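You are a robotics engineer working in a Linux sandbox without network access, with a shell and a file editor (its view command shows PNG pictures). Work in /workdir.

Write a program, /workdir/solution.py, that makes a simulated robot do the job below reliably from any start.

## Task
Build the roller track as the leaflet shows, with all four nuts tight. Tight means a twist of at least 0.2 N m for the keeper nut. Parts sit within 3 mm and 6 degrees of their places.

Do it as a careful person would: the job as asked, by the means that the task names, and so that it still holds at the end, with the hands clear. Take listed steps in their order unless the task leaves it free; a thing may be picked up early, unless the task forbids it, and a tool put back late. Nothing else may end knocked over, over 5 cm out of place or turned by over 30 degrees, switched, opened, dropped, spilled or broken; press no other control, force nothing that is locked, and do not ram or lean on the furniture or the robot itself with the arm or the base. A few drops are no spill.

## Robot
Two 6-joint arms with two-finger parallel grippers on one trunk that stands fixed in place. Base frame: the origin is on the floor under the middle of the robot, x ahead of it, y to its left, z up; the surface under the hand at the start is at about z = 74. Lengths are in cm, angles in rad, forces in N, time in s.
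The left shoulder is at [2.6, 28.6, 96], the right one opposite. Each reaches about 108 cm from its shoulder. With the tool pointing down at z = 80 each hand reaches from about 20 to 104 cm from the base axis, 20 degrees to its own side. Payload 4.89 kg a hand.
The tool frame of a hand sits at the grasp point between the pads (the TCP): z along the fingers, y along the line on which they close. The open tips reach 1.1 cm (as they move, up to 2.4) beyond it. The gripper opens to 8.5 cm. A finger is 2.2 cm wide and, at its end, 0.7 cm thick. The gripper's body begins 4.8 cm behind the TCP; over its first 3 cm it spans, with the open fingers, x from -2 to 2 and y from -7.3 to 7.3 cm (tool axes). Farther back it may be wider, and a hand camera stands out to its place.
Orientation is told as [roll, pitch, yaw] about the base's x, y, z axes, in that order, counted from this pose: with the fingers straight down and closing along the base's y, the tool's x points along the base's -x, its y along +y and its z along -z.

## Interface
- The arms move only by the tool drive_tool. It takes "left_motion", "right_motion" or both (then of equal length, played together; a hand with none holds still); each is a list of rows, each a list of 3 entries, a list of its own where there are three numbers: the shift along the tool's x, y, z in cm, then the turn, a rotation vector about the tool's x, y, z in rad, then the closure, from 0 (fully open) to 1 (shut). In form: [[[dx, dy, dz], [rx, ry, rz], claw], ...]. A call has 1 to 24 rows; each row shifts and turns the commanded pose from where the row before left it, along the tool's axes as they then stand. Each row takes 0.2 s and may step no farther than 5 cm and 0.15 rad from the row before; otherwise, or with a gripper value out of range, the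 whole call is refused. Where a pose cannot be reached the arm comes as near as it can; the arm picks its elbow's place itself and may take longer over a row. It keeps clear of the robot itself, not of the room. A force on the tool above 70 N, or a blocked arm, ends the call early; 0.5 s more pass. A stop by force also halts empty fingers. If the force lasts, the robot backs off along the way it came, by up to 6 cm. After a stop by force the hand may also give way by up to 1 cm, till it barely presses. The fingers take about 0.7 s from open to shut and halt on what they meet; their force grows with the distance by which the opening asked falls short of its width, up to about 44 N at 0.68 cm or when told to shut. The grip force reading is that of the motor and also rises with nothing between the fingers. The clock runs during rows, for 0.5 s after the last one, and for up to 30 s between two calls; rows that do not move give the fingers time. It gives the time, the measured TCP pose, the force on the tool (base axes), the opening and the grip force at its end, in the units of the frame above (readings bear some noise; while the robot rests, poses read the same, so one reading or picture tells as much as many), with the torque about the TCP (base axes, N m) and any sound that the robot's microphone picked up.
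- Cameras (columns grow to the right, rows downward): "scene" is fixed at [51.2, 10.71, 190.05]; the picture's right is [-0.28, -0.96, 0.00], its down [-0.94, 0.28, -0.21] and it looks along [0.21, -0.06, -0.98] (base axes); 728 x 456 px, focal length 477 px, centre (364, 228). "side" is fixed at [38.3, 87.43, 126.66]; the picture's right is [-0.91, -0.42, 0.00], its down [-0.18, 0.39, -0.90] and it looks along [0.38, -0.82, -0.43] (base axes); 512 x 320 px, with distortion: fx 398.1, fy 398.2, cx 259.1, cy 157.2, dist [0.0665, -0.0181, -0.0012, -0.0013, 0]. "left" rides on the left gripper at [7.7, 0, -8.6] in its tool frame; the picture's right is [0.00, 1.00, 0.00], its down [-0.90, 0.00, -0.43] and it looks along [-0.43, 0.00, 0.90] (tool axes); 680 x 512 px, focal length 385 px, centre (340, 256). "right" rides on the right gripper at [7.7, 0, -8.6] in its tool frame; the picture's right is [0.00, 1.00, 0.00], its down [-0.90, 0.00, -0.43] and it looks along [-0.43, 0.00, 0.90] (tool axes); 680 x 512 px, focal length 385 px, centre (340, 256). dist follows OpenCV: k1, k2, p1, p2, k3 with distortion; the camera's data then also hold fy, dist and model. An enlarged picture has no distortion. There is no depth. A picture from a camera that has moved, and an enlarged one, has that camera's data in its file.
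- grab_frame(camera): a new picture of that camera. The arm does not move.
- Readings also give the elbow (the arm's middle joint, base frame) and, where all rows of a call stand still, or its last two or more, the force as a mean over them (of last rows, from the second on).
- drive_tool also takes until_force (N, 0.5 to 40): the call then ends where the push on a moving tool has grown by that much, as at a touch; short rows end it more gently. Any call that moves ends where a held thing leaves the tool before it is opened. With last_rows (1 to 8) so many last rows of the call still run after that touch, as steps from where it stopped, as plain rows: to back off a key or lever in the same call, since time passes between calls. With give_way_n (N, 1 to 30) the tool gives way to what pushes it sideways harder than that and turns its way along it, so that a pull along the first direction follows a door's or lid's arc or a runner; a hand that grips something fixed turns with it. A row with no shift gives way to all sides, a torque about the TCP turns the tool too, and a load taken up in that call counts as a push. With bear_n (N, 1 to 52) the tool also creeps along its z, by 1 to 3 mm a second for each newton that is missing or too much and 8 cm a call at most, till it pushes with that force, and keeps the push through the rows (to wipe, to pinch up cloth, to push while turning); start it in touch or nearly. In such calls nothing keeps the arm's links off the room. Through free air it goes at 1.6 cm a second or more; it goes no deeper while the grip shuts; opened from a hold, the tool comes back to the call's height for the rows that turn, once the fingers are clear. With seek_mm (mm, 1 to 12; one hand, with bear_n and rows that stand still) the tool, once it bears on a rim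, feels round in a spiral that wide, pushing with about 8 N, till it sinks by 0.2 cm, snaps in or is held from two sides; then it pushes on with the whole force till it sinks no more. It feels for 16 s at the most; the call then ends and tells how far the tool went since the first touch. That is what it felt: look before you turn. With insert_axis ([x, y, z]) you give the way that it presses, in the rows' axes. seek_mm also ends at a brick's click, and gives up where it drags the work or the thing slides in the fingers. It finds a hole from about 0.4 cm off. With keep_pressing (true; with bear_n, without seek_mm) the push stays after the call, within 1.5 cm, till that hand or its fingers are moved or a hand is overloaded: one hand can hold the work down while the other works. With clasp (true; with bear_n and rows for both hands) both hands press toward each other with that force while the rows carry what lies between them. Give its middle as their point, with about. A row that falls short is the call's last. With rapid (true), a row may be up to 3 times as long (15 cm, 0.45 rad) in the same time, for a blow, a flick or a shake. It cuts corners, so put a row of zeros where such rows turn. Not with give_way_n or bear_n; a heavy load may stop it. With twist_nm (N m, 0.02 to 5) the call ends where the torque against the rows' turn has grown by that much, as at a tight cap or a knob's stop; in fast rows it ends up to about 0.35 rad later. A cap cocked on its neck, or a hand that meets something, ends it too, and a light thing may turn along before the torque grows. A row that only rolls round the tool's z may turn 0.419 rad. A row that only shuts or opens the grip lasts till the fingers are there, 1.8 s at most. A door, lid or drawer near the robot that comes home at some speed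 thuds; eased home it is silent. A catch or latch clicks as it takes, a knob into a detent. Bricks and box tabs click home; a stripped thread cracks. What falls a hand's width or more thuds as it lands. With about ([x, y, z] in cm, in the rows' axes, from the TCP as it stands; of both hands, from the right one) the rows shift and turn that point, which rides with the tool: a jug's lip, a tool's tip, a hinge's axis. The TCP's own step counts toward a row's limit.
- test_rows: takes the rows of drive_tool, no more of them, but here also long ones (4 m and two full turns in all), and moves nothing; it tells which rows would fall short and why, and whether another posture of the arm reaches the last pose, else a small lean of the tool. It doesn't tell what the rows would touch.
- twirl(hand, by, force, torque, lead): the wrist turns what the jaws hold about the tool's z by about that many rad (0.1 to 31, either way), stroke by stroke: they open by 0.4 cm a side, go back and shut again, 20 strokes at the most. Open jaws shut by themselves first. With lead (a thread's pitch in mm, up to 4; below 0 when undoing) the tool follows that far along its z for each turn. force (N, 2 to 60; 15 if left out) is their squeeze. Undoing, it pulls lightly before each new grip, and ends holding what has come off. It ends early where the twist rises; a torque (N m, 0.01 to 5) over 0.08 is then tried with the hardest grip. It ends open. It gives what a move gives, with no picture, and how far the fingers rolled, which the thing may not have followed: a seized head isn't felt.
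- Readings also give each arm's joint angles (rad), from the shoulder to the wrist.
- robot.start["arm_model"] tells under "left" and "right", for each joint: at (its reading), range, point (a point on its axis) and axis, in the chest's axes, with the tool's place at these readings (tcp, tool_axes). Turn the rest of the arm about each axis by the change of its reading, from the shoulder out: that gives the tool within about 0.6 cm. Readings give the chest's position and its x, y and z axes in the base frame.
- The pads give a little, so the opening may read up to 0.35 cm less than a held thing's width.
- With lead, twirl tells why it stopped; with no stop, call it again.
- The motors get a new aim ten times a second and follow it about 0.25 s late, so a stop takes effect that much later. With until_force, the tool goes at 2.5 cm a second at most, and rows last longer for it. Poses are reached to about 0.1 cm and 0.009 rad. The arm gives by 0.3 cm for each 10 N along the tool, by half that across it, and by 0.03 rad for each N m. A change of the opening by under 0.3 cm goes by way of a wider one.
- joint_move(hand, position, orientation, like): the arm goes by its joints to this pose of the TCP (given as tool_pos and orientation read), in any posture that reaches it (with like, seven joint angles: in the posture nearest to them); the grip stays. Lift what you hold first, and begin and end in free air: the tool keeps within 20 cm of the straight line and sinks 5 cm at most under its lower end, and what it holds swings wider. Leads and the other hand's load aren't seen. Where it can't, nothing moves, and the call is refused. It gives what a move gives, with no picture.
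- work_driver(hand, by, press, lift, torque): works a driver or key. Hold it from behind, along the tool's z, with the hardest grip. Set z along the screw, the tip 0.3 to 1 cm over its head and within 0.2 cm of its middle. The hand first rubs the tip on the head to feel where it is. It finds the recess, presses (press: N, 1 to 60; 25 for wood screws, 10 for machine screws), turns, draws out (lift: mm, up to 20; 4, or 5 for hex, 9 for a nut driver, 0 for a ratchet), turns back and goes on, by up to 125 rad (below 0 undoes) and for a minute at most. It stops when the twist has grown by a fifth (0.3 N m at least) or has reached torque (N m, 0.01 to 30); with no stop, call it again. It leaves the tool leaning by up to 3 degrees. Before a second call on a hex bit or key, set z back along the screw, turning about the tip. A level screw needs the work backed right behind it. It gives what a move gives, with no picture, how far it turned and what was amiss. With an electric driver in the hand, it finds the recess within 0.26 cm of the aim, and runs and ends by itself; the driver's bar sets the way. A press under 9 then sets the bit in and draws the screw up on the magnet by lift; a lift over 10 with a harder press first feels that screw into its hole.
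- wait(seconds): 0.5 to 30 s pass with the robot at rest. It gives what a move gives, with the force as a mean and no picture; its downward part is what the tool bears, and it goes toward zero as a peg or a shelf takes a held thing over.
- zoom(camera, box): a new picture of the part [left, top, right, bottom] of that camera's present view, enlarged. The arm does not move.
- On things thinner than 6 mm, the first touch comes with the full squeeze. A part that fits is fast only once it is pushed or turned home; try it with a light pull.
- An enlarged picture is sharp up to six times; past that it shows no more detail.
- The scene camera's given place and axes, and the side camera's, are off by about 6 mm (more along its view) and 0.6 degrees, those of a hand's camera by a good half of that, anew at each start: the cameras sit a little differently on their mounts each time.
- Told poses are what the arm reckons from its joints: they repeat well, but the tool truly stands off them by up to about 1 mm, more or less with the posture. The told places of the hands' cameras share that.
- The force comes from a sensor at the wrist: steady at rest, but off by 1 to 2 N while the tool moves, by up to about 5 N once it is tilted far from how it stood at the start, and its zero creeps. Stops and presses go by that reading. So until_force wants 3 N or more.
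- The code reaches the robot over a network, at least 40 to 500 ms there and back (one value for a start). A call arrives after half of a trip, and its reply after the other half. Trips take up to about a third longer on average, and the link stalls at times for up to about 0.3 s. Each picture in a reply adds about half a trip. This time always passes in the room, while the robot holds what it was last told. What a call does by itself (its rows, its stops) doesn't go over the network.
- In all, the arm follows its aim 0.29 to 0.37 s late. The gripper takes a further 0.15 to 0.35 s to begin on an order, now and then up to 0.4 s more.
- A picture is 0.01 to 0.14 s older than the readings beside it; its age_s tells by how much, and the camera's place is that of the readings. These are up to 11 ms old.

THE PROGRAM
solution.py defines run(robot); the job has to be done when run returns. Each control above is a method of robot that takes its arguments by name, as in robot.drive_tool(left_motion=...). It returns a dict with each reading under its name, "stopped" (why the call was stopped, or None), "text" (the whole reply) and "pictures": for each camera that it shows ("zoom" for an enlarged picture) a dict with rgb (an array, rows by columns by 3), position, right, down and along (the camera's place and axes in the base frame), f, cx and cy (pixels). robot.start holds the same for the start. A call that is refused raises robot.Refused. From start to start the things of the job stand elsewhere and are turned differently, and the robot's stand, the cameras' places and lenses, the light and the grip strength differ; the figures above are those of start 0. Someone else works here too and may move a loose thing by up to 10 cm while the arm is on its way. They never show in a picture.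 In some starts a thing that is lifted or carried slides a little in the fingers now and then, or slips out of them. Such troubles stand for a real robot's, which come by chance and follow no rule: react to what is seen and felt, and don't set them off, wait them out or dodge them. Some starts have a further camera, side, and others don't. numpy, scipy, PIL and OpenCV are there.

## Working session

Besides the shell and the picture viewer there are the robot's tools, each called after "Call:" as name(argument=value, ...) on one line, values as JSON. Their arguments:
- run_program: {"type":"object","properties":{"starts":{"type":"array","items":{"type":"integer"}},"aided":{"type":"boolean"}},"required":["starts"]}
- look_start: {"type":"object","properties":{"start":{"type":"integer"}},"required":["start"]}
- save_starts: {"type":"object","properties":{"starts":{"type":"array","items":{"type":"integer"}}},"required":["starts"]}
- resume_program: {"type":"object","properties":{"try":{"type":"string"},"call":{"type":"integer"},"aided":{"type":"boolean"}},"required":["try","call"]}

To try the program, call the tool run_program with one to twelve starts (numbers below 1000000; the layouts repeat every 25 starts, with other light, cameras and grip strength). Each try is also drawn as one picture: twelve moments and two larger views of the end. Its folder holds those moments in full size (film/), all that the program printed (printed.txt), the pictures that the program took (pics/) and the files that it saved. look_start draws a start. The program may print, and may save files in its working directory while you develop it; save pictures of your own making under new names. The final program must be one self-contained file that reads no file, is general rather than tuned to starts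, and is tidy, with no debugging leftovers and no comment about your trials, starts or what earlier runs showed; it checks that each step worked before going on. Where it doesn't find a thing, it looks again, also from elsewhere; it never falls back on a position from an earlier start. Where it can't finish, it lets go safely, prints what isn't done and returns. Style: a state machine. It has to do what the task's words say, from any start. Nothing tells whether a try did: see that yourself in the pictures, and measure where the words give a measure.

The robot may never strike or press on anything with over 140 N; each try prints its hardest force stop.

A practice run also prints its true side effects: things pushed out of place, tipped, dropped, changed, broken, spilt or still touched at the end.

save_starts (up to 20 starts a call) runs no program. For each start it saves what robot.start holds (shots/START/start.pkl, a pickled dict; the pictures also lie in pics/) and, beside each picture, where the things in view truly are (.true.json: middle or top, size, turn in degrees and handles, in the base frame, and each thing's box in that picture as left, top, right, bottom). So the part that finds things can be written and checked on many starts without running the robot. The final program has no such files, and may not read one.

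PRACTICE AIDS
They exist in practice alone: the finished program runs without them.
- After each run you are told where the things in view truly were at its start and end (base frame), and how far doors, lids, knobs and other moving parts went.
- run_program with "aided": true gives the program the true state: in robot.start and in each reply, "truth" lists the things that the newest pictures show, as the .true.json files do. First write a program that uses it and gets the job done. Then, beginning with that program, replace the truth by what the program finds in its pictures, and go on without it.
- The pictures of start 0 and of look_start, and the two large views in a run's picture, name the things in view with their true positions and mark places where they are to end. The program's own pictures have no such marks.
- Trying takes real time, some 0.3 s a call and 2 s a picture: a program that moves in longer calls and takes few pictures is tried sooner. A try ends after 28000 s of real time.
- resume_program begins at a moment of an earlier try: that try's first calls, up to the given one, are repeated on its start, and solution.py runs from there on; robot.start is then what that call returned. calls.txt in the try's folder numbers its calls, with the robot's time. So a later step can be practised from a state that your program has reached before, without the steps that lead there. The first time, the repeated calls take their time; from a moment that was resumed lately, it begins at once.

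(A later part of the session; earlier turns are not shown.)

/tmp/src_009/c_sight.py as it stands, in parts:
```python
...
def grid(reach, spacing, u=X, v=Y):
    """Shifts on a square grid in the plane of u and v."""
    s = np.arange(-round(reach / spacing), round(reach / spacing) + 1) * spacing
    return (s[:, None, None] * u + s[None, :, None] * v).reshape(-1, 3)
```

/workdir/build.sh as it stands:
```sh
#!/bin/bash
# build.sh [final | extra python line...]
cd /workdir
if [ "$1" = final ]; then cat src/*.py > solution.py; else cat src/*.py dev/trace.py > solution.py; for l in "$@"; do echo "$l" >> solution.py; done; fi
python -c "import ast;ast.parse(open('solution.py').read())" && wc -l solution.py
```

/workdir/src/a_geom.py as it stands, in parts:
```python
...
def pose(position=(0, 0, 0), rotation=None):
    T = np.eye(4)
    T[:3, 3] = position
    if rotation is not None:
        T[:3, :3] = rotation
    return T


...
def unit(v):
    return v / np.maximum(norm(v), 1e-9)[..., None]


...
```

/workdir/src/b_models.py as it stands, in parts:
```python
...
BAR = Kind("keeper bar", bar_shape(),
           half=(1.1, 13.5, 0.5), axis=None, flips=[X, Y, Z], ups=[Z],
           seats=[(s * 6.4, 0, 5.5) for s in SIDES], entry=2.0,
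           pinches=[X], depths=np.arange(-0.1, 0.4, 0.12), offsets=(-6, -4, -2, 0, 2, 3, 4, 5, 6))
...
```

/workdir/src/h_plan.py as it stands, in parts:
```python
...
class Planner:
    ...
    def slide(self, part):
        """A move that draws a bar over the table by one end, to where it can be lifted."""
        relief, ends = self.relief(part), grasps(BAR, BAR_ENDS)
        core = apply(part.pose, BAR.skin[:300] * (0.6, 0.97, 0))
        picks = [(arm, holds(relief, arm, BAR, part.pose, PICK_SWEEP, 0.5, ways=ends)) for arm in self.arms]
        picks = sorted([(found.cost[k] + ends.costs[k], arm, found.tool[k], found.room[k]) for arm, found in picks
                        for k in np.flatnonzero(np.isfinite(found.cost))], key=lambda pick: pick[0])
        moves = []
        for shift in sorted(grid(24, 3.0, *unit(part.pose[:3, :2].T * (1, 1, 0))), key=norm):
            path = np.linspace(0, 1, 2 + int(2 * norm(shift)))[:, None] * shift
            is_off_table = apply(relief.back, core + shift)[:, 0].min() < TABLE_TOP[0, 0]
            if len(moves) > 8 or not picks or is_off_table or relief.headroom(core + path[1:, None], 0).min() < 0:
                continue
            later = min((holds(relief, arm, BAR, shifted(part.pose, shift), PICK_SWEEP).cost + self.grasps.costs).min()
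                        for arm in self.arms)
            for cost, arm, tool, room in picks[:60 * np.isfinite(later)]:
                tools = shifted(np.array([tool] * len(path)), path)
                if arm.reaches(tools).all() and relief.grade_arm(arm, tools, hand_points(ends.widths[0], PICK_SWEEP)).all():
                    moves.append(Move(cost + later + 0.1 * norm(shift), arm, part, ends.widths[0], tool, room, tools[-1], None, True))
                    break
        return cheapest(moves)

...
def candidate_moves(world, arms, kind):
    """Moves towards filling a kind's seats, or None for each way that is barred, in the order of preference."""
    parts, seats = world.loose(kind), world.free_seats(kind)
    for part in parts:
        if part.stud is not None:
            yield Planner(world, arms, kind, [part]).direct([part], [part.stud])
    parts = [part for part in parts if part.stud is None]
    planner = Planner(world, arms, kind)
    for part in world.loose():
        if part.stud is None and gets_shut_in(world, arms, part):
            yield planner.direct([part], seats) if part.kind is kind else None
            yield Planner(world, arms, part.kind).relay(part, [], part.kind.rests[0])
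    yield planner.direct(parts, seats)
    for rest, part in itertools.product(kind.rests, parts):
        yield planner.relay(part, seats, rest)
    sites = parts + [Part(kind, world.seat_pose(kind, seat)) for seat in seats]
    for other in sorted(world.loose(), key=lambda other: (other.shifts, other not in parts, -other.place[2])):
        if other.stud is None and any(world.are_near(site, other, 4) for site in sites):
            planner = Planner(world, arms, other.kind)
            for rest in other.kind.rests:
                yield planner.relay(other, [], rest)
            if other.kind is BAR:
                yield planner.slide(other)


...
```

```bash
cd /workdir && cat src/i_*.py; cat dev/trace.py
```

```text
# ----------------------------------------------------------------------------------------------
# The job, as a state machine.
# ----------------------------------------------------------------------------------------------

PITCH = 1.25  # mm
TIGHT, TIGHT_ENOUGH = 0.35, 0.26  # N m: the torque for the nuts, and the least that will do if the fingers slip
PLATE_FOUND = 0.42  # the share of the plate's edges that has to show
NUT_START = 0.74  # how far above its seat a nut meets the thread
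MOST_MOVES, MOST_SEARCHES, MOST_TRIES = 80, 4, 3


def backward(tool):
    """The way out of a grip: as nearly up as the pads allow."""
    return unit(Z - tool[2, 1] * tool[:3, 1])


def torque_reached(report):
    """The torque that the report of a twirl tells of."""
    slipped_at = re.search(r"at about ([\d.]+) N m", report)
    return TIGHT if "torque asked for" in report else float(slipped_at[1]) if slipped_at else 0.0


def told_sight(picture):
    """A picture with the camera's pose as the robot tells it."""
    return Sight(picture, pose(picture["position"], np.transpose([picture[k] for k in ("right", "down", "along")])))


class Job:
    """Each state is a method that returns the next state. Between moves, the hands are at cruising height."""

    def __init__(self, robot):
        self.robot, self.readings = robot, dict(robot.start)
        self.arms = [Arm(robot, self.readings, side) for side in ("right", "left")]
        self.world = World()
        self.overviews = [robot.start["pictures"]["scene"]]  # pictures to look for the plate in
        self.overview = None  # the one that shows it best
        self.move = None
        self.hold = None  # the tool's pose in the frame of the part that is being moved
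        self.target = None  # the pose that this part is to get
        self.goal = None  # the tool's pose that gives it that
        self.hint = None  # where to look first for something that has gone astray
        self.inspected = 0  # how many kinds of parts have been checked as a whole
        self.moves = self.searches = self.tries = 0

    def run(self):
        state = self.locate
        while state:
            try:
                state = state()
            except self.robot.Refused as refusal:
                self.note(f"a call was refused: {refusal}")
                state = None if state == self.finish else self.finish

    # Helpers

    def note(self, text):
        print(f"{self.readings['clock']:6.0f} s  {text}")

    def park(self, arm):
        if norm(arm.tool[:3, 3] - arm.home[:3, 3]) > 3:
            arm.drive(route(self.world, arm, arm.home) or [arm.aim])

    def travel(self, arm, goal, load=None):
        """Takes a hand to cruising height above a pose, with the other arm out of the way."""
        poses = route(self.world, arm, goal, load)
        if poses is None:
            return False
        for other in self.arms:
            if other is not arm:
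                self.park(other)
        return arm.drive(poses)

    def busy_first(self):
        return sorted(self.arms, key=lambda arm: arm is not self.move.arm)

    def view(self, arms, target, distance, direction):
        """A list with a picture of a point in the plate's frame, or an empty one if no hand gets there."""
        world = self.world
        for arm, T in viewpoints(world, arms, apply(world.plate, target), distance, world.plate[:3, :3] @ direction)[:6]:
            arm.aim_fingers(FULL_OPENING)
            if self.travel(arm, T):
                return [arm.look()]
        return []

    def scan(self, sides, offset=0):
        """Pictures of the halves of the table."""
        sights = []
        for side in sides:
            for x, y in ((-12, 24), (-12, 47), (11, 47), (11, 24), (15, 0), (-15, 0))[:6 if side < 0 else 4]:
                sights += self.view(self.arms[::-side], (x + offset, side * y - offset, 0), 31, (0.1 * offset, 0, -1))
        return sights

    def is_holding(self):
        """Whether the part is in the fingers; after a stop they first get time to close on nothing."""
        arm = self.move.arm
        if self.readings["stopped"] and arm.claw == 1:
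            arm.set_fingers(0)
        return arm.claw == 1 and -0.6 < arm.opening - self.move.width < 0.25

    def height_left(self):
        return self.move.arm.tool[2, 3] - self.goal[2, 3]

    def watch(self):
        """Looks how the part sits in the fingers, and sets the goal by that; tells whether it could be made out."""
        world, move = self.world, self.move
        part, sight = move.part, move.arm.look()
        merit, T = fit_held(part.kind, self.hold, sight, world.bodies())
        if merit > LIKELY:
            self.hold = inv(T) @ sight.tool
        part.pose, target = sight.tool @ inv(self.hold), self.target
        if move.seat is not None:
            plate = realign(world, sight, [other.body for other in (part, *world.parts)])
            target = part.kind.nearest(plate @ part.kind.seats[move.seat], target)
        self.goal = target @ self.hold
        return merit > LIKELY

    def can_seat(self):
        """Whether the hold, as it now is, will do to bring the part into its seat."""
        arm, kind = self.move.arm, self.move.part.kind
        poses = shifted(np.array([self.goal] * 2), np.outer((0.25, kind.entry), Z))
        room = self.world.relief().grade_arm(arm, poses, hand_points(self.move.width))
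        off_axis = norm(inv(self.hold)[:2, 3])
        is_askew = kind is NUT and (tilt_of(self.goal) > NUT_TILT + 0.03 or off_axis > 0.25)
        return room.min() > 0 and arm.reaches(poses, -0.1).all() and not is_askew

    def withdraw(self):
        """Opens the fingers a little and takes them up to cruising height."""
        arm = self.move.arm
        if arm.claw == 1:
            arm.set_fingers(max(self.move.width, arm.opening) + 2 * RELEASE_SWEEP)
        arm.go(arm.within_reach(shifted(arm.aim, 2.5 * backward(arm.aim))[None])[0], 1.0)
        self.travel(arm, arm.aim)

    def setback(self, text, is_lost=False):
        """Ends a move that went wrong, and has the place looked at again."""
        part = self.move.part
        self.note(f"{part.kind.name}: {text}")
        part.failures += 1
        self.hint, self.inspected = part.place, max(self.inspected - is_lost, 0)
        if is_lost and part in self.world.parts:
            self.world.parts.remove(part)
        self.withdraw()
        return self.search

    def slipped(self):
        self.move.part.pose = self.move.arm.tool @ inv(self.hold)
        return self.setback("it slipped out of the fingers", is_lost=True)

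    # States: finding things

    def locate(self):
        """Finds the plate and the leaflet roughly."""
        world, sights = self.world, [told_sight(picture) for picture in self.overviews]
        plate, shown, self.overview = max([(*match_plate(sight, guess_plate(sight)[1], 2.5), sight) for sight in sights],
                                          key=lambda entry: entry[1])
        if shown < PLATE_FOUND:
            return self.step_aside
        world.plate = pose((*plate[:2, 3], TABLE_HEIGHT), plate[:3, :3])
        self.overview.camera = world.plate @ inv(plate) @ self.overview.camera
        world.leaflet = find_leaflet([self.overview], world.plate)
        choose_homes(world, self.arms)
        return self.survey

    def step_aside(self):
        """Draws the hands back from over the table, and takes new pictures with every camera."""
        self.world.plate = None
        self.searches += 1
        if self.searches > MOST_SEARCHES:
            return self.finish
        for arm in self.arms:
            out = (arm.tool[:3, 3] - arm.base) * (1, 1, 0)
            arm.go(pose(arm.base + unit(out) * max(norm(out) - 10, 36) + 16 * Z, arm.aim[:3, :3]), 4.0)
        self.overviews = [self.robot.grab_frame(camera=name)["pictures"][name] for name in self.robot.start["pictures"]]
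        return self.locate

    def survey(self):
        """Looks over the whole table from close by, calibrates the hands' cameras and finds the parts."""
        world, sights, close = self.world, [], []
        for arm in self.arms:
            sights += self.scan([arm.outward])
            for angle in (-1.3, 0.3, 1.9):
                close += self.view([arm], (0, 4 * arm.outward, 2), 26, rot(-arm.outward * angle * Z) @ (0.4, 0, -1))
        sights += close
        for arm in self.arms:
            own = [sight for sight in sights if sight.arm is arm] or [arm.look()]
            arm.tint = np.median([table_tint(sight) for sight in own], 0)
            arm.mount = pose(np.median([find_fingers(sight)[:3, 3] for sight in own[:4]], 0), MOUNT[:3, :3])
            for sight in own:
                sight.camera = sight.tool @ arm.mount
        if not close:
            return self.step_aside
        rough = best([match_plate(sight, world.plate, 3.0)[::-1] for sight in close])[1]
        plate = calibrate(sights, rough, [(LEAFLET, world.leaflet)])
        if support(PLATE, plate, close) < PLATE_FOUND:
            return self.step_aside
        self.overview.camera = plate @ inv(world.plate) @ self.overview.camera
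        world.plate = plate
        world.leaflet = find_leaflet([self.overview, *sights], plate)
        review(world, sights, TABLE_TOP)
        self.note(f"found {len(world.parts)} parts")
        return self.choose

    def search(self):
        """Looks about the place of a mishap, and if that doesn't help, over the whole table from new angles."""
        world, hint, self.hint = self.world, self.hint, None
        if hint is not None:
            target = apply(inv(world.plate), hint) * (1, 1, 0)
            sights = [sight for side in SIDES for sight in self.view(self.busy_first(), target, 30, (0.1, 0.35 * side, -1))]
            review(world, sights, around(world, hint, 25))
        if hint is None or world.missing(self.move.part.kind):
            review(world, self.scan(SIDES, 3 * (-1) ** self.searches * ((self.searches + 1) // 2)), TABLE_TOP)
        return self.choose

    def choose(self):
        """Picks the next move, in the leaflet's order."""
        world = self.world
        complete = len(list(itertools.takewhile(lambda kind: not world.free_seats(kind), KINDS)))
        self.inspected = min(self.inspected, complete)
        self.moves += 1
        if self.inspected == len(KINDS) or self.moves > MOST_MOVES:
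            return self.finish
        if self.inspected < complete:
            return self.inspect
        move = plan(world, self.arms, KINDS[complete]) if world.loose(KINDS[complete]) else None
        if move is None:
            self.searches += 1
            return self.search if self.searches <= MOST_SEARCHES else self.finish
        self.move, self.tries = move, 0
        self.hold = inv(move.part.pose) @ move.pick
        self.target = move.goal @ inv(self.hold)
        return self.approach

    # States: moving a part

    def approach(self):
        """Brings the hand above the part and looks whether it's still there."""
        world, move = self.world, self.move
        arm, part, before = move.arm, move.part, move.part.pose
        arm.aim_fingers(move.width + 2 * (PICK_SWEEP + (0, 0, 0.2, 0.6)[move.room]))
        if not self.travel(arm, shifted(move.pick, (8 if part.kind is BAR else 3) * backward(move.pick))):
            return self.setback("no way to it")
        if not recognise(world, part, [arm.look()]):
            part.pose = before
            return self.setback("not where it was", is_lost=True)
        distance, angle = part.kind.apart(before, part.pose)
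        part.pose = part.kind.nearest(part.pose, before)
        return self.grip if distance < 0.3 and angle < 0.1 else self.choose

    def grip(self):
        """Lowers the fingers round the part and shuts them."""
        arm, part = self.move.arm, self.move.part
        pick = part.pose @ self.hold
        above = arm.within_reach(shifted(pick, 3 * backward(pick))[None])[0]
        arm.drive([*line(arm.aim, above), *line(above, pick, 1.0)], until_force=TOUCH)
        if norm(arm.tool[:3, 3] - pick[:3, 3]) > 0.3:
            return self.setback("something is in the fingers' way")
        arm.home_in(pick, 0.07)
        self.hold = inv(part.pose) @ arm.tool
        arm.set_fingers(0)
        if not self.is_holding():
            return self.setback("the fingers missed it")
        self.hold[:3, 3] -= (self.hold[:3, 3] @ self.hold[:3, 1]) * self.hold[:3, 1]
        self.world.parts.remove(part)
        if part.stud is not None:
            return self.tighten
        return self.slide if self.move.is_slide else self.carry

    def slide(self):
        """Draws the part over the table."""
        self.move.arm.go(self.target @ self.hold, 1.0, until_force=3 * TOUCH)
        return self.let_go

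    def carry(self):
        move = self.move
        load = apply(inv(self.hold), move.part.kind.skin[:150])
        arrived = self.travel(move.arm, self.target @ self.hold, load)
        if not self.is_holding():
            return self.slipped()
        if not arrived:
            return self.put_aside
        return self.set_down if move.seat is None else self.line_up

    def put_aside(self):
        """Gives up the part's target for a spot on the table, from where it can be taken afresh."""
        move = self.move
        part = move.part
        self.note(f"{part.kind.name}: to be taken afresh")
        part.pose = move.arm.tool @ inv(self.hold)
        part.failures += 1
        self.tries += 1
        goal = Planner(self.world, self.arms, part.kind).parking(move, self.hold)
        if goal is None or self.tries > MOST_TRIES + 2:
            self.lower()
            return self.setback("put down where the hand was", is_lost=True)
        self.move, self.target = move._replace(seat=None), goal @ inv(self.hold)
        return self.carry

    def lower(self):
        """Lowers what the hand holds till something takes its weight."""
        arm = self.move.arm
        arm.shift(-self.world.height(arm.aim[:3, 3]) * Z, 1.0, until_force=TOUCH)

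    def set_down(self):
        """Puts the part on the table."""
        arm = self.move.arm
        self.watch()
        above, below = shifted(self.goal, 3 * Z), shifted(self.goal, -1.5 * Z)
        arm.drive([*line(arm.aim, above), *line(above, below, 0.5)], until_force=TOUCH)
        return self.let_go

    def let_go(self):
        """Leaves the part on the table, and looks how it lies."""
        arm, part = self.move.arm, self.move.part
        if not self.is_holding():
            return self.slipped()
        part.pose = arm.tool @ inv(self.hold)
        self.withdraw()
        self.world.parts.append(part)
        part.shifts += 1
        if not recognise(self.world, part, [arm.look()]):
            return self.setback("not where it was put", is_lost=True)
        self.note(f"{part.kind.name} set down on the table")
        return self.choose

    def line_up(self):
        """Brings the part just above its seat, by sight."""
        arm, kind = self.move.arm, self.move.part.kind
        for _ in range(5):
            if not self.is_holding():
                return self.slipped()
            if not (self.watch() and self.can_seat()):
                return self.put_aside
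            above = shifted(self.goal, (kind.entry + HOVER) * Z)
            if norm(above[:3, 3] - arm.tool[:3, 3]) < 0.35 and angle_between(above, arm.tool) < 0.03:
                arm.home_in(above, 0.045, apply(inv(self.hold), kind.half * Y))
                return self.insert
            arm.go(above, 1.0, until_force=TOUCH)
        return self.put_aside

    def insert(self):
        """Slides the part home, or a nut onto its stud; where it lands on a rim, it feels for the hole."""
        arm, kind = self.move.arm, self.move.part.kind
        arm.shift(-(self.height_left() + 0.25) * Z, 0.3 if kind is NUT else 0.5, until_force=TOUCH)
        if kind is not NUT and self.height_left() > 0.2 and self.is_holding():
            arm.drive([arm.aim] * 2, bear_n=10, seek_mm=4, insert_axis=(-arm.aim[2, :3]).tolist())
        if not self.is_holding():
            return self.slipped()
        if kind is NUT and abs(self.height_left() - NUT_START) < 0.25:
            return self.tighten
        if kind is not NUT and self.height_left() < 0.35:
            return self.confirm
        arm.shift((kind.entry + HOVER - self.height_left()) * Z, 1.0)
        self.tries += 1
        return self.line_up if self.tries < MOST_TRIES else self.put_aside

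    def tighten(self):
        """Runs a nut down its stud till the torque is reached."""
        arm, part = self.move.arm, self.move.part
        for _ in range(6):
            arm.take_in(self.robot.twirl(hand=arm.side, by=25, torque=TIGHT, lead=PITCH), True)
            if self.readings["stopped"]:
                break
        arm.aim_fingers(arm.opening)
        if torque_reached(self.readings["stopped"] or "") < TIGHT_ENOUGH:
            part.pose = self.target
            return self.setback("it didn't get tight", is_lost=True)
        return self.confirm

    def confirm(self):
        """Lets go, and looks whether the part sits in its place."""
        world, move = self.world, self.move
        part = move.part
        self.withdraw()
        sight = move.arm.look()
        part.pose = world.seat_pose(part.kind, move.seat)
        realign(world, sight, [other.body for other in (part, *world.parts)])
        if not is_seated(world, part.kind, move.seat, [sight]):
            return self.setback("not in its place", is_lost=True)
        part.seat, part.stud = move.seat, None
        world.parts.append(part)
        self.note(f"{part.kind.name} in place")
        self.searches = 0
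        return self.choose

    # States: checking and ending

    def inspect(self):
        """Checks the parts that have been built in and could have been knocked out again."""
        world = self.world
        parts = [part for part in world.parts if part.seat is not None and not world.is_locked(part)]
        sights = [sight for side in SIDES if parts
                  for sight in self.view(self.busy_first(), (0, 9 * side, 4), 25, (0.2, 0, -1))]
        for sight in sights:
            realign(world, sight, [part.body for part in world.parts])
        for part in parts:
            views = showing(sights, part.kind, part.pose, world.bodies([part]), 0.6)
            if views and not is_seated(world, part.kind, part.seat, views, [part]):
                self.note(f"{part.kind.name}: no longer in its place")
                world.parts.remove(part)
                self.move, self.hint = self.move._replace(part=part), part.place
                return self.search
        self.inspected += 1
        return self.choose

    def finish(self):
        """Lets go of anything still held, clears the hands away and tells what is left undone."""
        if self.world.plate is None:
            print("Not done: the base plate wasn't found, so nothing was built.")
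            return None
        for kind in KINDS:
            if self.world.free_seats(kind):
                print(f"Not done: {len(self.world.free_seats(kind))} of the {kind.name}s not in place.")
        if self.move and self.is_holding():
            self.lower()
            self.withdraw()
        for arm in self.arms:
            self.park(arm)
        return None


def run(robot):
    Job(robot).run()


# ---- development wrapper ----
import pickle, time, os, traceback
_LOG = open('trace.txt', 'w')
def _f(v, n=2): return np.round(np.asarray(v, float), n).tolist()
def log(*a):
    print(*a, file=_LOG); _LOG.flush()
class _Spy:
    def __init__(s, robot): s.r = robot; s.n = 0; s.start = robot.start; s.Refused = robot.Refused
    def __getattr__(s, name):
        fn = getattr(s.r, name)
        def call(**k):
            s.n += 1
            r = fn(**k)
            if name in ('grab_frame', 'zoom'):
                _truths[s.n] = r.get('truth')
                log(f'  #{s.n} {name} {k}'); return r
            side = k.get('hand') or ('left' if 'left_motion' in k else 'right')
            rows = k.get(side + '_motion', [])
            o = {a: (b if a != 'insert_axis' and a != 'about' else _f(b)) for a, b in k.items() if 'motion' not in a}
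            extra = {a: b for a, b in r.items() if not a.startswith(('left', 'right', 'chest')) and a not in ('clock', 'stopped', 'text', 'pictures', 'truth')}
            log(f"  #{s.n} {name} {side[0]} rows {len(rows)} claw {round(rows[-1][2], 2) if rows else ''} {o} t={r.get('clock')} pos {r.get(side + '_tool_pos')} F {r.get(side + '_ft_force')} M {r.get(side + '_torque')} op {r.get(side + '_opening')} {r['stopped'] or ''} {extra or ''}")
            return r
        return call
_looks = []; _truths = {}
_look = Arm.look
def _look2(self):
    s = _look(self)
    _looks.append((self.robot.n, self.side, s.tool, self.mount, self.tint, self.opening, s.f, s.centre)); s.n = self.robot.n
    return s
Arm.look = _look2
_held = fit_held
def fit_held(kind, hold, sight, others):
    m, T = _held(kind, hold, sight, others)
    E = sight.tool @ inv(hold); R = sight.tool[:3, :3]
    log('    held', kind.name, round(m, 2), 'shift', _f(R.T @ (T[:3, 3] - E[:3, 3]), 3), 'turn', _f(R.T @ rotvec(T @ inv(E)), 3))
    _events.append(('held', sight.n, kind.name, T, E))
    tr = _truths.get(sight.n) or []
    tr = tr.get('things', []) if isinstance(tr, dict) else tr
    tr = [t for t in tr if t['name'] == kind.name and norm(np.array(t['centre']) - T[:3, 3]) < 3]
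    if tr: log('    truth-fit', _f(R.T @ (np.array(tr[0]['centre']) - T[:3, 3])), 'truth-expected', _f(R.T @ (np.array(tr[0]['centre']) - E[:3, 3])), 'tilt', tr[0]['tilt'])
    return m, T
_events = []
_rec = recognise
def recognise(world, part, sights):
    b = part.pose; ok = _rec(world, part, sights); o = world.bodies([part])
    log('    recognise', part.kind.name, ok, _f(part.place), 'moved', _f(part.kind.apart(b, part.pose), 3), 'merit', round(credibility(world, part.kind, part.pose, clearest(sights, part.kind, part.pose, o, 3), o), 2))
    _events.append(('rec', sights[0].n, part.kind.name, part.pose, b))
    return ok
_exs = examine_seat
def examine_seat(world, kind, seat, sights, without=()):
    m, T = _exs(world, kind, seat, sights, without)
    log('    seat', kind.name, seat, round(m, 2), _f(apply(inv(world.seat_pose(kind, seat)), T[:3, 3])))
    return m, T
_home = Arm.home_in
def _home2(self, T, *a):
    e0 = T[:3, 3] - self.tool[:3, 3]; r = _home(self, T, *a)
    log('    home_in', _f(e0, 3), '->', _f(T[:3, 3] - self.tool[:3, 3], 3), _f(rotvec(T @ inv(self.tool)), 4)); return r
Arm.home_in = _home2
_ins = Job.insert
def insert(self):
    r = _ins(self); log(f'    inserted, left {self.height_left():.2f}'); return r
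Job.insert = insert
def _note(self, text):
    log(f"* {self.readings['clock']:.0f} {text}")
    if ':' in text: _issues.append(f"{self.readings['clock']:.0f} {text}")
_issues = []
Job.note = _note
def _dump(job):
    w = job.world
    return dict(plate=w.plate, leaflet=w.leaflet, parts=[(p.kind.name, p.pose, p.seat, p.failures) for p in w.parts], studs=[p.stud for p in w.parts], target=job.target, counts=(job.inspected, job.hint, job.tries), shifts=[p.shifts for p in w.parts], arms=[(a.side, a.mount, a.tint, a.home, a.keep_off, a.claw) for a in job.arms], hold=job.hold,
                move=job.move and (job.move.arm.side, job.move.part.kind.name, job.move.part.pose, *job.move[3:]), goal=getattr(job, 'goal', None))
def _restore(job, d):
    K = {k.name: k for k in KINDS}; w = job.world
    w.plate, w.leaflet = d['plate'], d['leaflet']
    for name, T, seat, failures in d['parts']:
        p = Part(K[name], T); p.seat = seat; p.failures = failures; w.parts.append(p)
    for a, v in zip(job.arms, d['arms']): _, a.mount, a.tint, a.home, a.keep_off, a.claw = v
    job.hold, job.goal, job.target = d['hold'], d['goal'], d['target']; job.inspected, job.hint, job.tries = d['counts']
    for p, v in zip(w.parts, d['studs']): p.stud = v
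    if d['move']:
        side, name, T, *rest = d['move']
        part = next((p for p in w.parts if p.kind.name == name and np.allclose(p.pose, T)), None) or Part(K[name], T)
        job.move = Move(0, next(a for a in job.arms if a.side == side), part, *rest)
RESUME = None
STOP_AT = None
def run(robot):
    spy = _Spy(robot); states = []
    if RESUME:
        past = pickle.load(open(f'/workdir/runs/{RESUME[0]}/states.pkl', 'rb'))
        name, d = [(name, d) for n, name, d in past['states'] if n == RESUME[1]][0]
        spy.start = {**past['start'], **{k: v for k, v in robot.start.items() if k != 'pictures'}}; spy.n = RESUME[1]
    job = Job(spy); state = job.locate
    if RESUME:
        _restore(job, d); state = getattr(job, name)
    try:
        while state:
            m = job.move
            log(f'[{spy.n}] {state.__name__}' + (f' {m.part.kind.name} {_f(m.part.place, 1)} -> {m.seat} {m.arm.side} cost {m.cost:.1f} w {m.width} room {m.room} tilt {math.degrees(math.acos(min(1, -m.pick[2, 2]))):.0f}/{math.degrees(math.acos(min(1, -m.goal[2, 2]))):.0f} hold {_f(job.hold[:3, 3])}' if state.__name__ == 'approach' else ''))
            states.append((spy.n, state.__name__, _dump(job)))
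            if STOP_AT and STOP_AT(job, state.__name__): break
            state = state()
    except Exception:
        log(traceback.format_exc()); print(traceback.format_exc()[-600:])
    pickle.dump(dict(states=states, looks=_looks, truths=_truths, events=_events, start={k: v for k, v in spy.start.items()}), open('states.pkl', 'wb'))
    print('; '.join(_issues)[:500])
    print('clock', job.readings['clock'], 'calls', spy.n, 'placed', sum(p.seat is not None for p in job.world.parts))
    import resource; log('MB', resource.getrusage(resource.RUSAGE_SELF).ru_maxrss // 1000, 'cpu', time.process_time())
```

```bash
cd /workdir && python - <<'E'
import re
p='src/h_plan.py'; s=open(p).read()
s=s.replace("""        for shift in sorted(grid(24, 3.0, *unit(part.pose[:3, :2].T * (1, 1, 0))), key=norm):""","""        for shift in sorted(grid(24, 3.0, *unit(part.pose[:3, :2].T * (1, 1, 0))), key=norm)[1:]:""")
s=s.replace("""            if other.kind is BAR:
                yield planner.slide(other)""","""            if other.kind is BAR and other.shifts < 4:
                yield planner.slide(other)""")
open(p,'w').write(s)
E
cat dev/drop.py dev/dry.py; ./build.sh; cat runs/009_start25/printed.txt | tail -5; ls runs/009_start25
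```

```text
from dry import *
def dropped(n,kind,rng):
    w,arms=make(n)
    for k in KINDS[:KINDS.index(kind)+1]:
        ps=[p for p in w.parts if p.kind is k]; seats=rng.permutation(len(k.seats))
        m=len(ps) if k is not kind else len(ps)-1
        for p,s in zip(ps[:m],seats): p.seat=int(s); p.pose=w.seat_pose(k,s)
    part=w.loose(kind)[0]; rel=w.relief([part])
    for _ in range(3000):
        rest=kind.rests[rng.integers(len(kind.rests))]
        c=np.array([rng.uniform(-16,12),rng.uniform(-34,44),0])
        T=w.plate@pose(c,rot(rng.uniform(0,6.28)*Z))@rest
        if kind.is_long: T=w.plate@pose(c*(1,0.5,1),rot(rng.normal()*0.4*Z))@rest
        T=rel.lay(kind,shifted(T,10*Z))
        if overlaps(kind,T,w.bodies([part])): continue
        if not kind.is_long:
            P=apply(T,kind.skin*0.7); h=rel.headroom(P,0)-P[:,2]
            if np.ptp(h)>0.15 or w.height(T[:3,3])>9: continue
        P=apply(T,kind.skin)
        if any((sh.distance(apply(inv(B),P))<-0.06).any() for sh,B in w.bodies([part])): continue
        if min(sh.distance(apply(inv(B),P)).min() for sh,B in w.bodies([part]))>1.0: continue
        part.pose=T; return w,arms,part
if __name__=='__main__':
    kind=KINDS[int(sys.argv[1])]; bad=0; N=int(sys.argv[2])
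    for seed in range(N):
        rng=np.random.default_rng(seed); w,arms,part=dropped(int(rng.integers(20)),kind,rng)
        L0=inv(w.plate)@part.pose; t0=time.time(); out=dry(w,arms,[kind])
        fail=any('NO PLAN' in o or 'NOROUTE' in o for o in out); bad+=fail
        if fail or len(out)>3: print(seed,L0[:3,3].round(1),'up',L0[2,:3].round(1),'x',L0[:3,0].round(1),' | '.join(out)[:150],f'{time.time()-t0:.0f}s',flush=True)
    print(kind.name,'failed',bad,'of',N)
from rl import *
L=pickle.load(open('/workdir/dev/layouts.pkl','rb'))
PLATES={n:pose((85,round(P[1,3]/5)*5,74)) if abs(rotvec(P)[2])<0.2 else pose((64.5,-55,74),rot(-np.pi/4*Z)) for n,(P,_,_) in L.items()}
for n,v in pickle.load(open('/workdir/dev/calib.pkl','rb')).items(): PLATES[n]=shifted(v[0],(74-v[0][2,3])*Z)
def tpose(t):
    k=KIND[t['name']]; yaw=math.radians(t['yaw'])+(0 if k is STOP else np.pi/2)
    return k,pose(t['centre'],rot(yaw*Z))
OVER=[]
POOL=collections.defaultdict(list)
for n,(P,_,ts) in L.items():
    for t in ts:
        k,T=tpose(t); POOL[k].append(inv(PLATES[n])@T)
def make(n,seed=None):
    w=World(); w.plate=PLATES[n]; w.leaflet=w.plate@inv(L[n][0])@L[n][1]
    r=dict(shot(n)); arms=[Arm(None,r,'right'),Arm(None,r,'left')]
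    choose_homes(w,arms); rng=np.random.default_rng(seed or 0)
    if seed is None:
        for t in L[n][2]:
            k,T=tpose(t)
            if k is ROLLER and abs(T[2,3]-75.9)>0.05: T=w.relief().lay(k,T)
            w.parts.append(Part(k,T))
    for k in (BAR,ROLLER,STOP,GUIDE,BLOCK,NUT):
        while w.missing(k)>0:
            T=POOL[k][rng.integers(len(POOL[k]))]
            T=w.plate@shifted(T@turn(rng.normal()*(0.15 if k is BAR else 1)*Z),np.r_[rng.normal(size=2)*2,0]); T[2,3]=74+k.half[2]
            if norm(T[:2,3])>101: continue
            loc=apply(inv(w.plate)@T,k.skin)
            if loc[:,0].min()<-25: continue
            if w.relief().headroom(apply(T,k.skin)*(1,1,0)+74*Z,2).min()<-0.05: continue
            if any(w.are_near(Part(k,T),p,2.5) for p in w.parts if norm(p.place-T[:3,3])<25): continue
            w.parts.append(Part(k,T))
    for a in arms: a.aim=a.home; a.readings[a.side+'_opening']=4
    return w,arms
def dry(w,arms,kinds=KINDS):
    out=[]; worst=0
    for kind in kinds:
        n=0
        while w.free_seats(kind):
            t0=time.time(); n+=1
            m=plan(w,arms,kind) if w.loose(kind) and n<16 else None
            worst=max(worst,time.time()-t0)
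            if m is None: out.append(f'NO PLAN {kind.name} {w.free_seats(kind)} {[apply(inv(w.plate),p.place).round() for p in w.loose(kind)]}'); break
            G=inv(m.part.pose)@m.pick; a=m.arm
            a.aim_fingers(m.width+1.9)
            r=route(w,a,shifted(m.pick,3*backward(m.pick)))
            a.aim=m.pick; a.claw=1; w.parts.remove(m.part)
            r2=route(w,a,m.goal,apply(inv(G),m.part.kind.skin[:150]))
            if r2 and m.part.kind in (NUT,GUIDE,STOP):
                P=apply(inv(w.plate),np.array([T[:3,3] for A,B in zip(r2,r2[1:]) for T in line(A,B,0.5)])); OVER.append(round(float(norm(np.diff(P,axis=0))@(abs(P[1:,:2])<(6,11)).all(1))))
                assert max(norm(A[:3,3]-B[:3,3]) for A,B in zip(r2,r2[1:]))<5
            m.part.pose=m.goal@inv(G); m.part.seat=m.seat; w.parts.append(m.part)
            a.aim=shifted(m.goal,2.5*Z); r3=route(w,a,a.aim); a.aim=r3[-1] if r3 else a.aim; r4=route(w,a,a.home)
            bad=''.join(str(i) for i,x in enumerate((r,r2,r3,r4)) if x is None)
            m.part.shifts+=m.seat is None
            if m.seat is None or bad or m.room<2 or m.cost>7 or (kind is NUT and tiltdeg(m.goal)>3):
                out.append(f"{m.part.kind.name.split()[1][:3]}>{'SLIDE' if m.is_slide else m.seat}{a.side[0]} c{m.cost:.1f} t{tiltdeg(m.pick)}/{tiltdeg(m.goal)} r{m.room}"+(f' NOROUTE{bad}' if bad else ''))
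    return out+[f'{worst:.0f}s']
if __name__=='__main__':
    for arg in sys.argv[1:]:
        n,*seed=map(int,arg.split(':'))
        w,arms=make(n,*seed); print(arg,' | '.join(dry(w,arms)),flush=True)
    print(OVER)
    import resource; print('MB',resource.getrusage(resource.RUSAGE_SELF).ru_maxrss//1000)
2065 solution.py
347 track roller: it slipped out of the fingers; 520 keeper bar: it slipped out of the fingers
clock 1473.6 calls 395 placed 18
calls.txt
film
film.png
pics
printed.txt
solution.py
states.pkl
trace.txt
```

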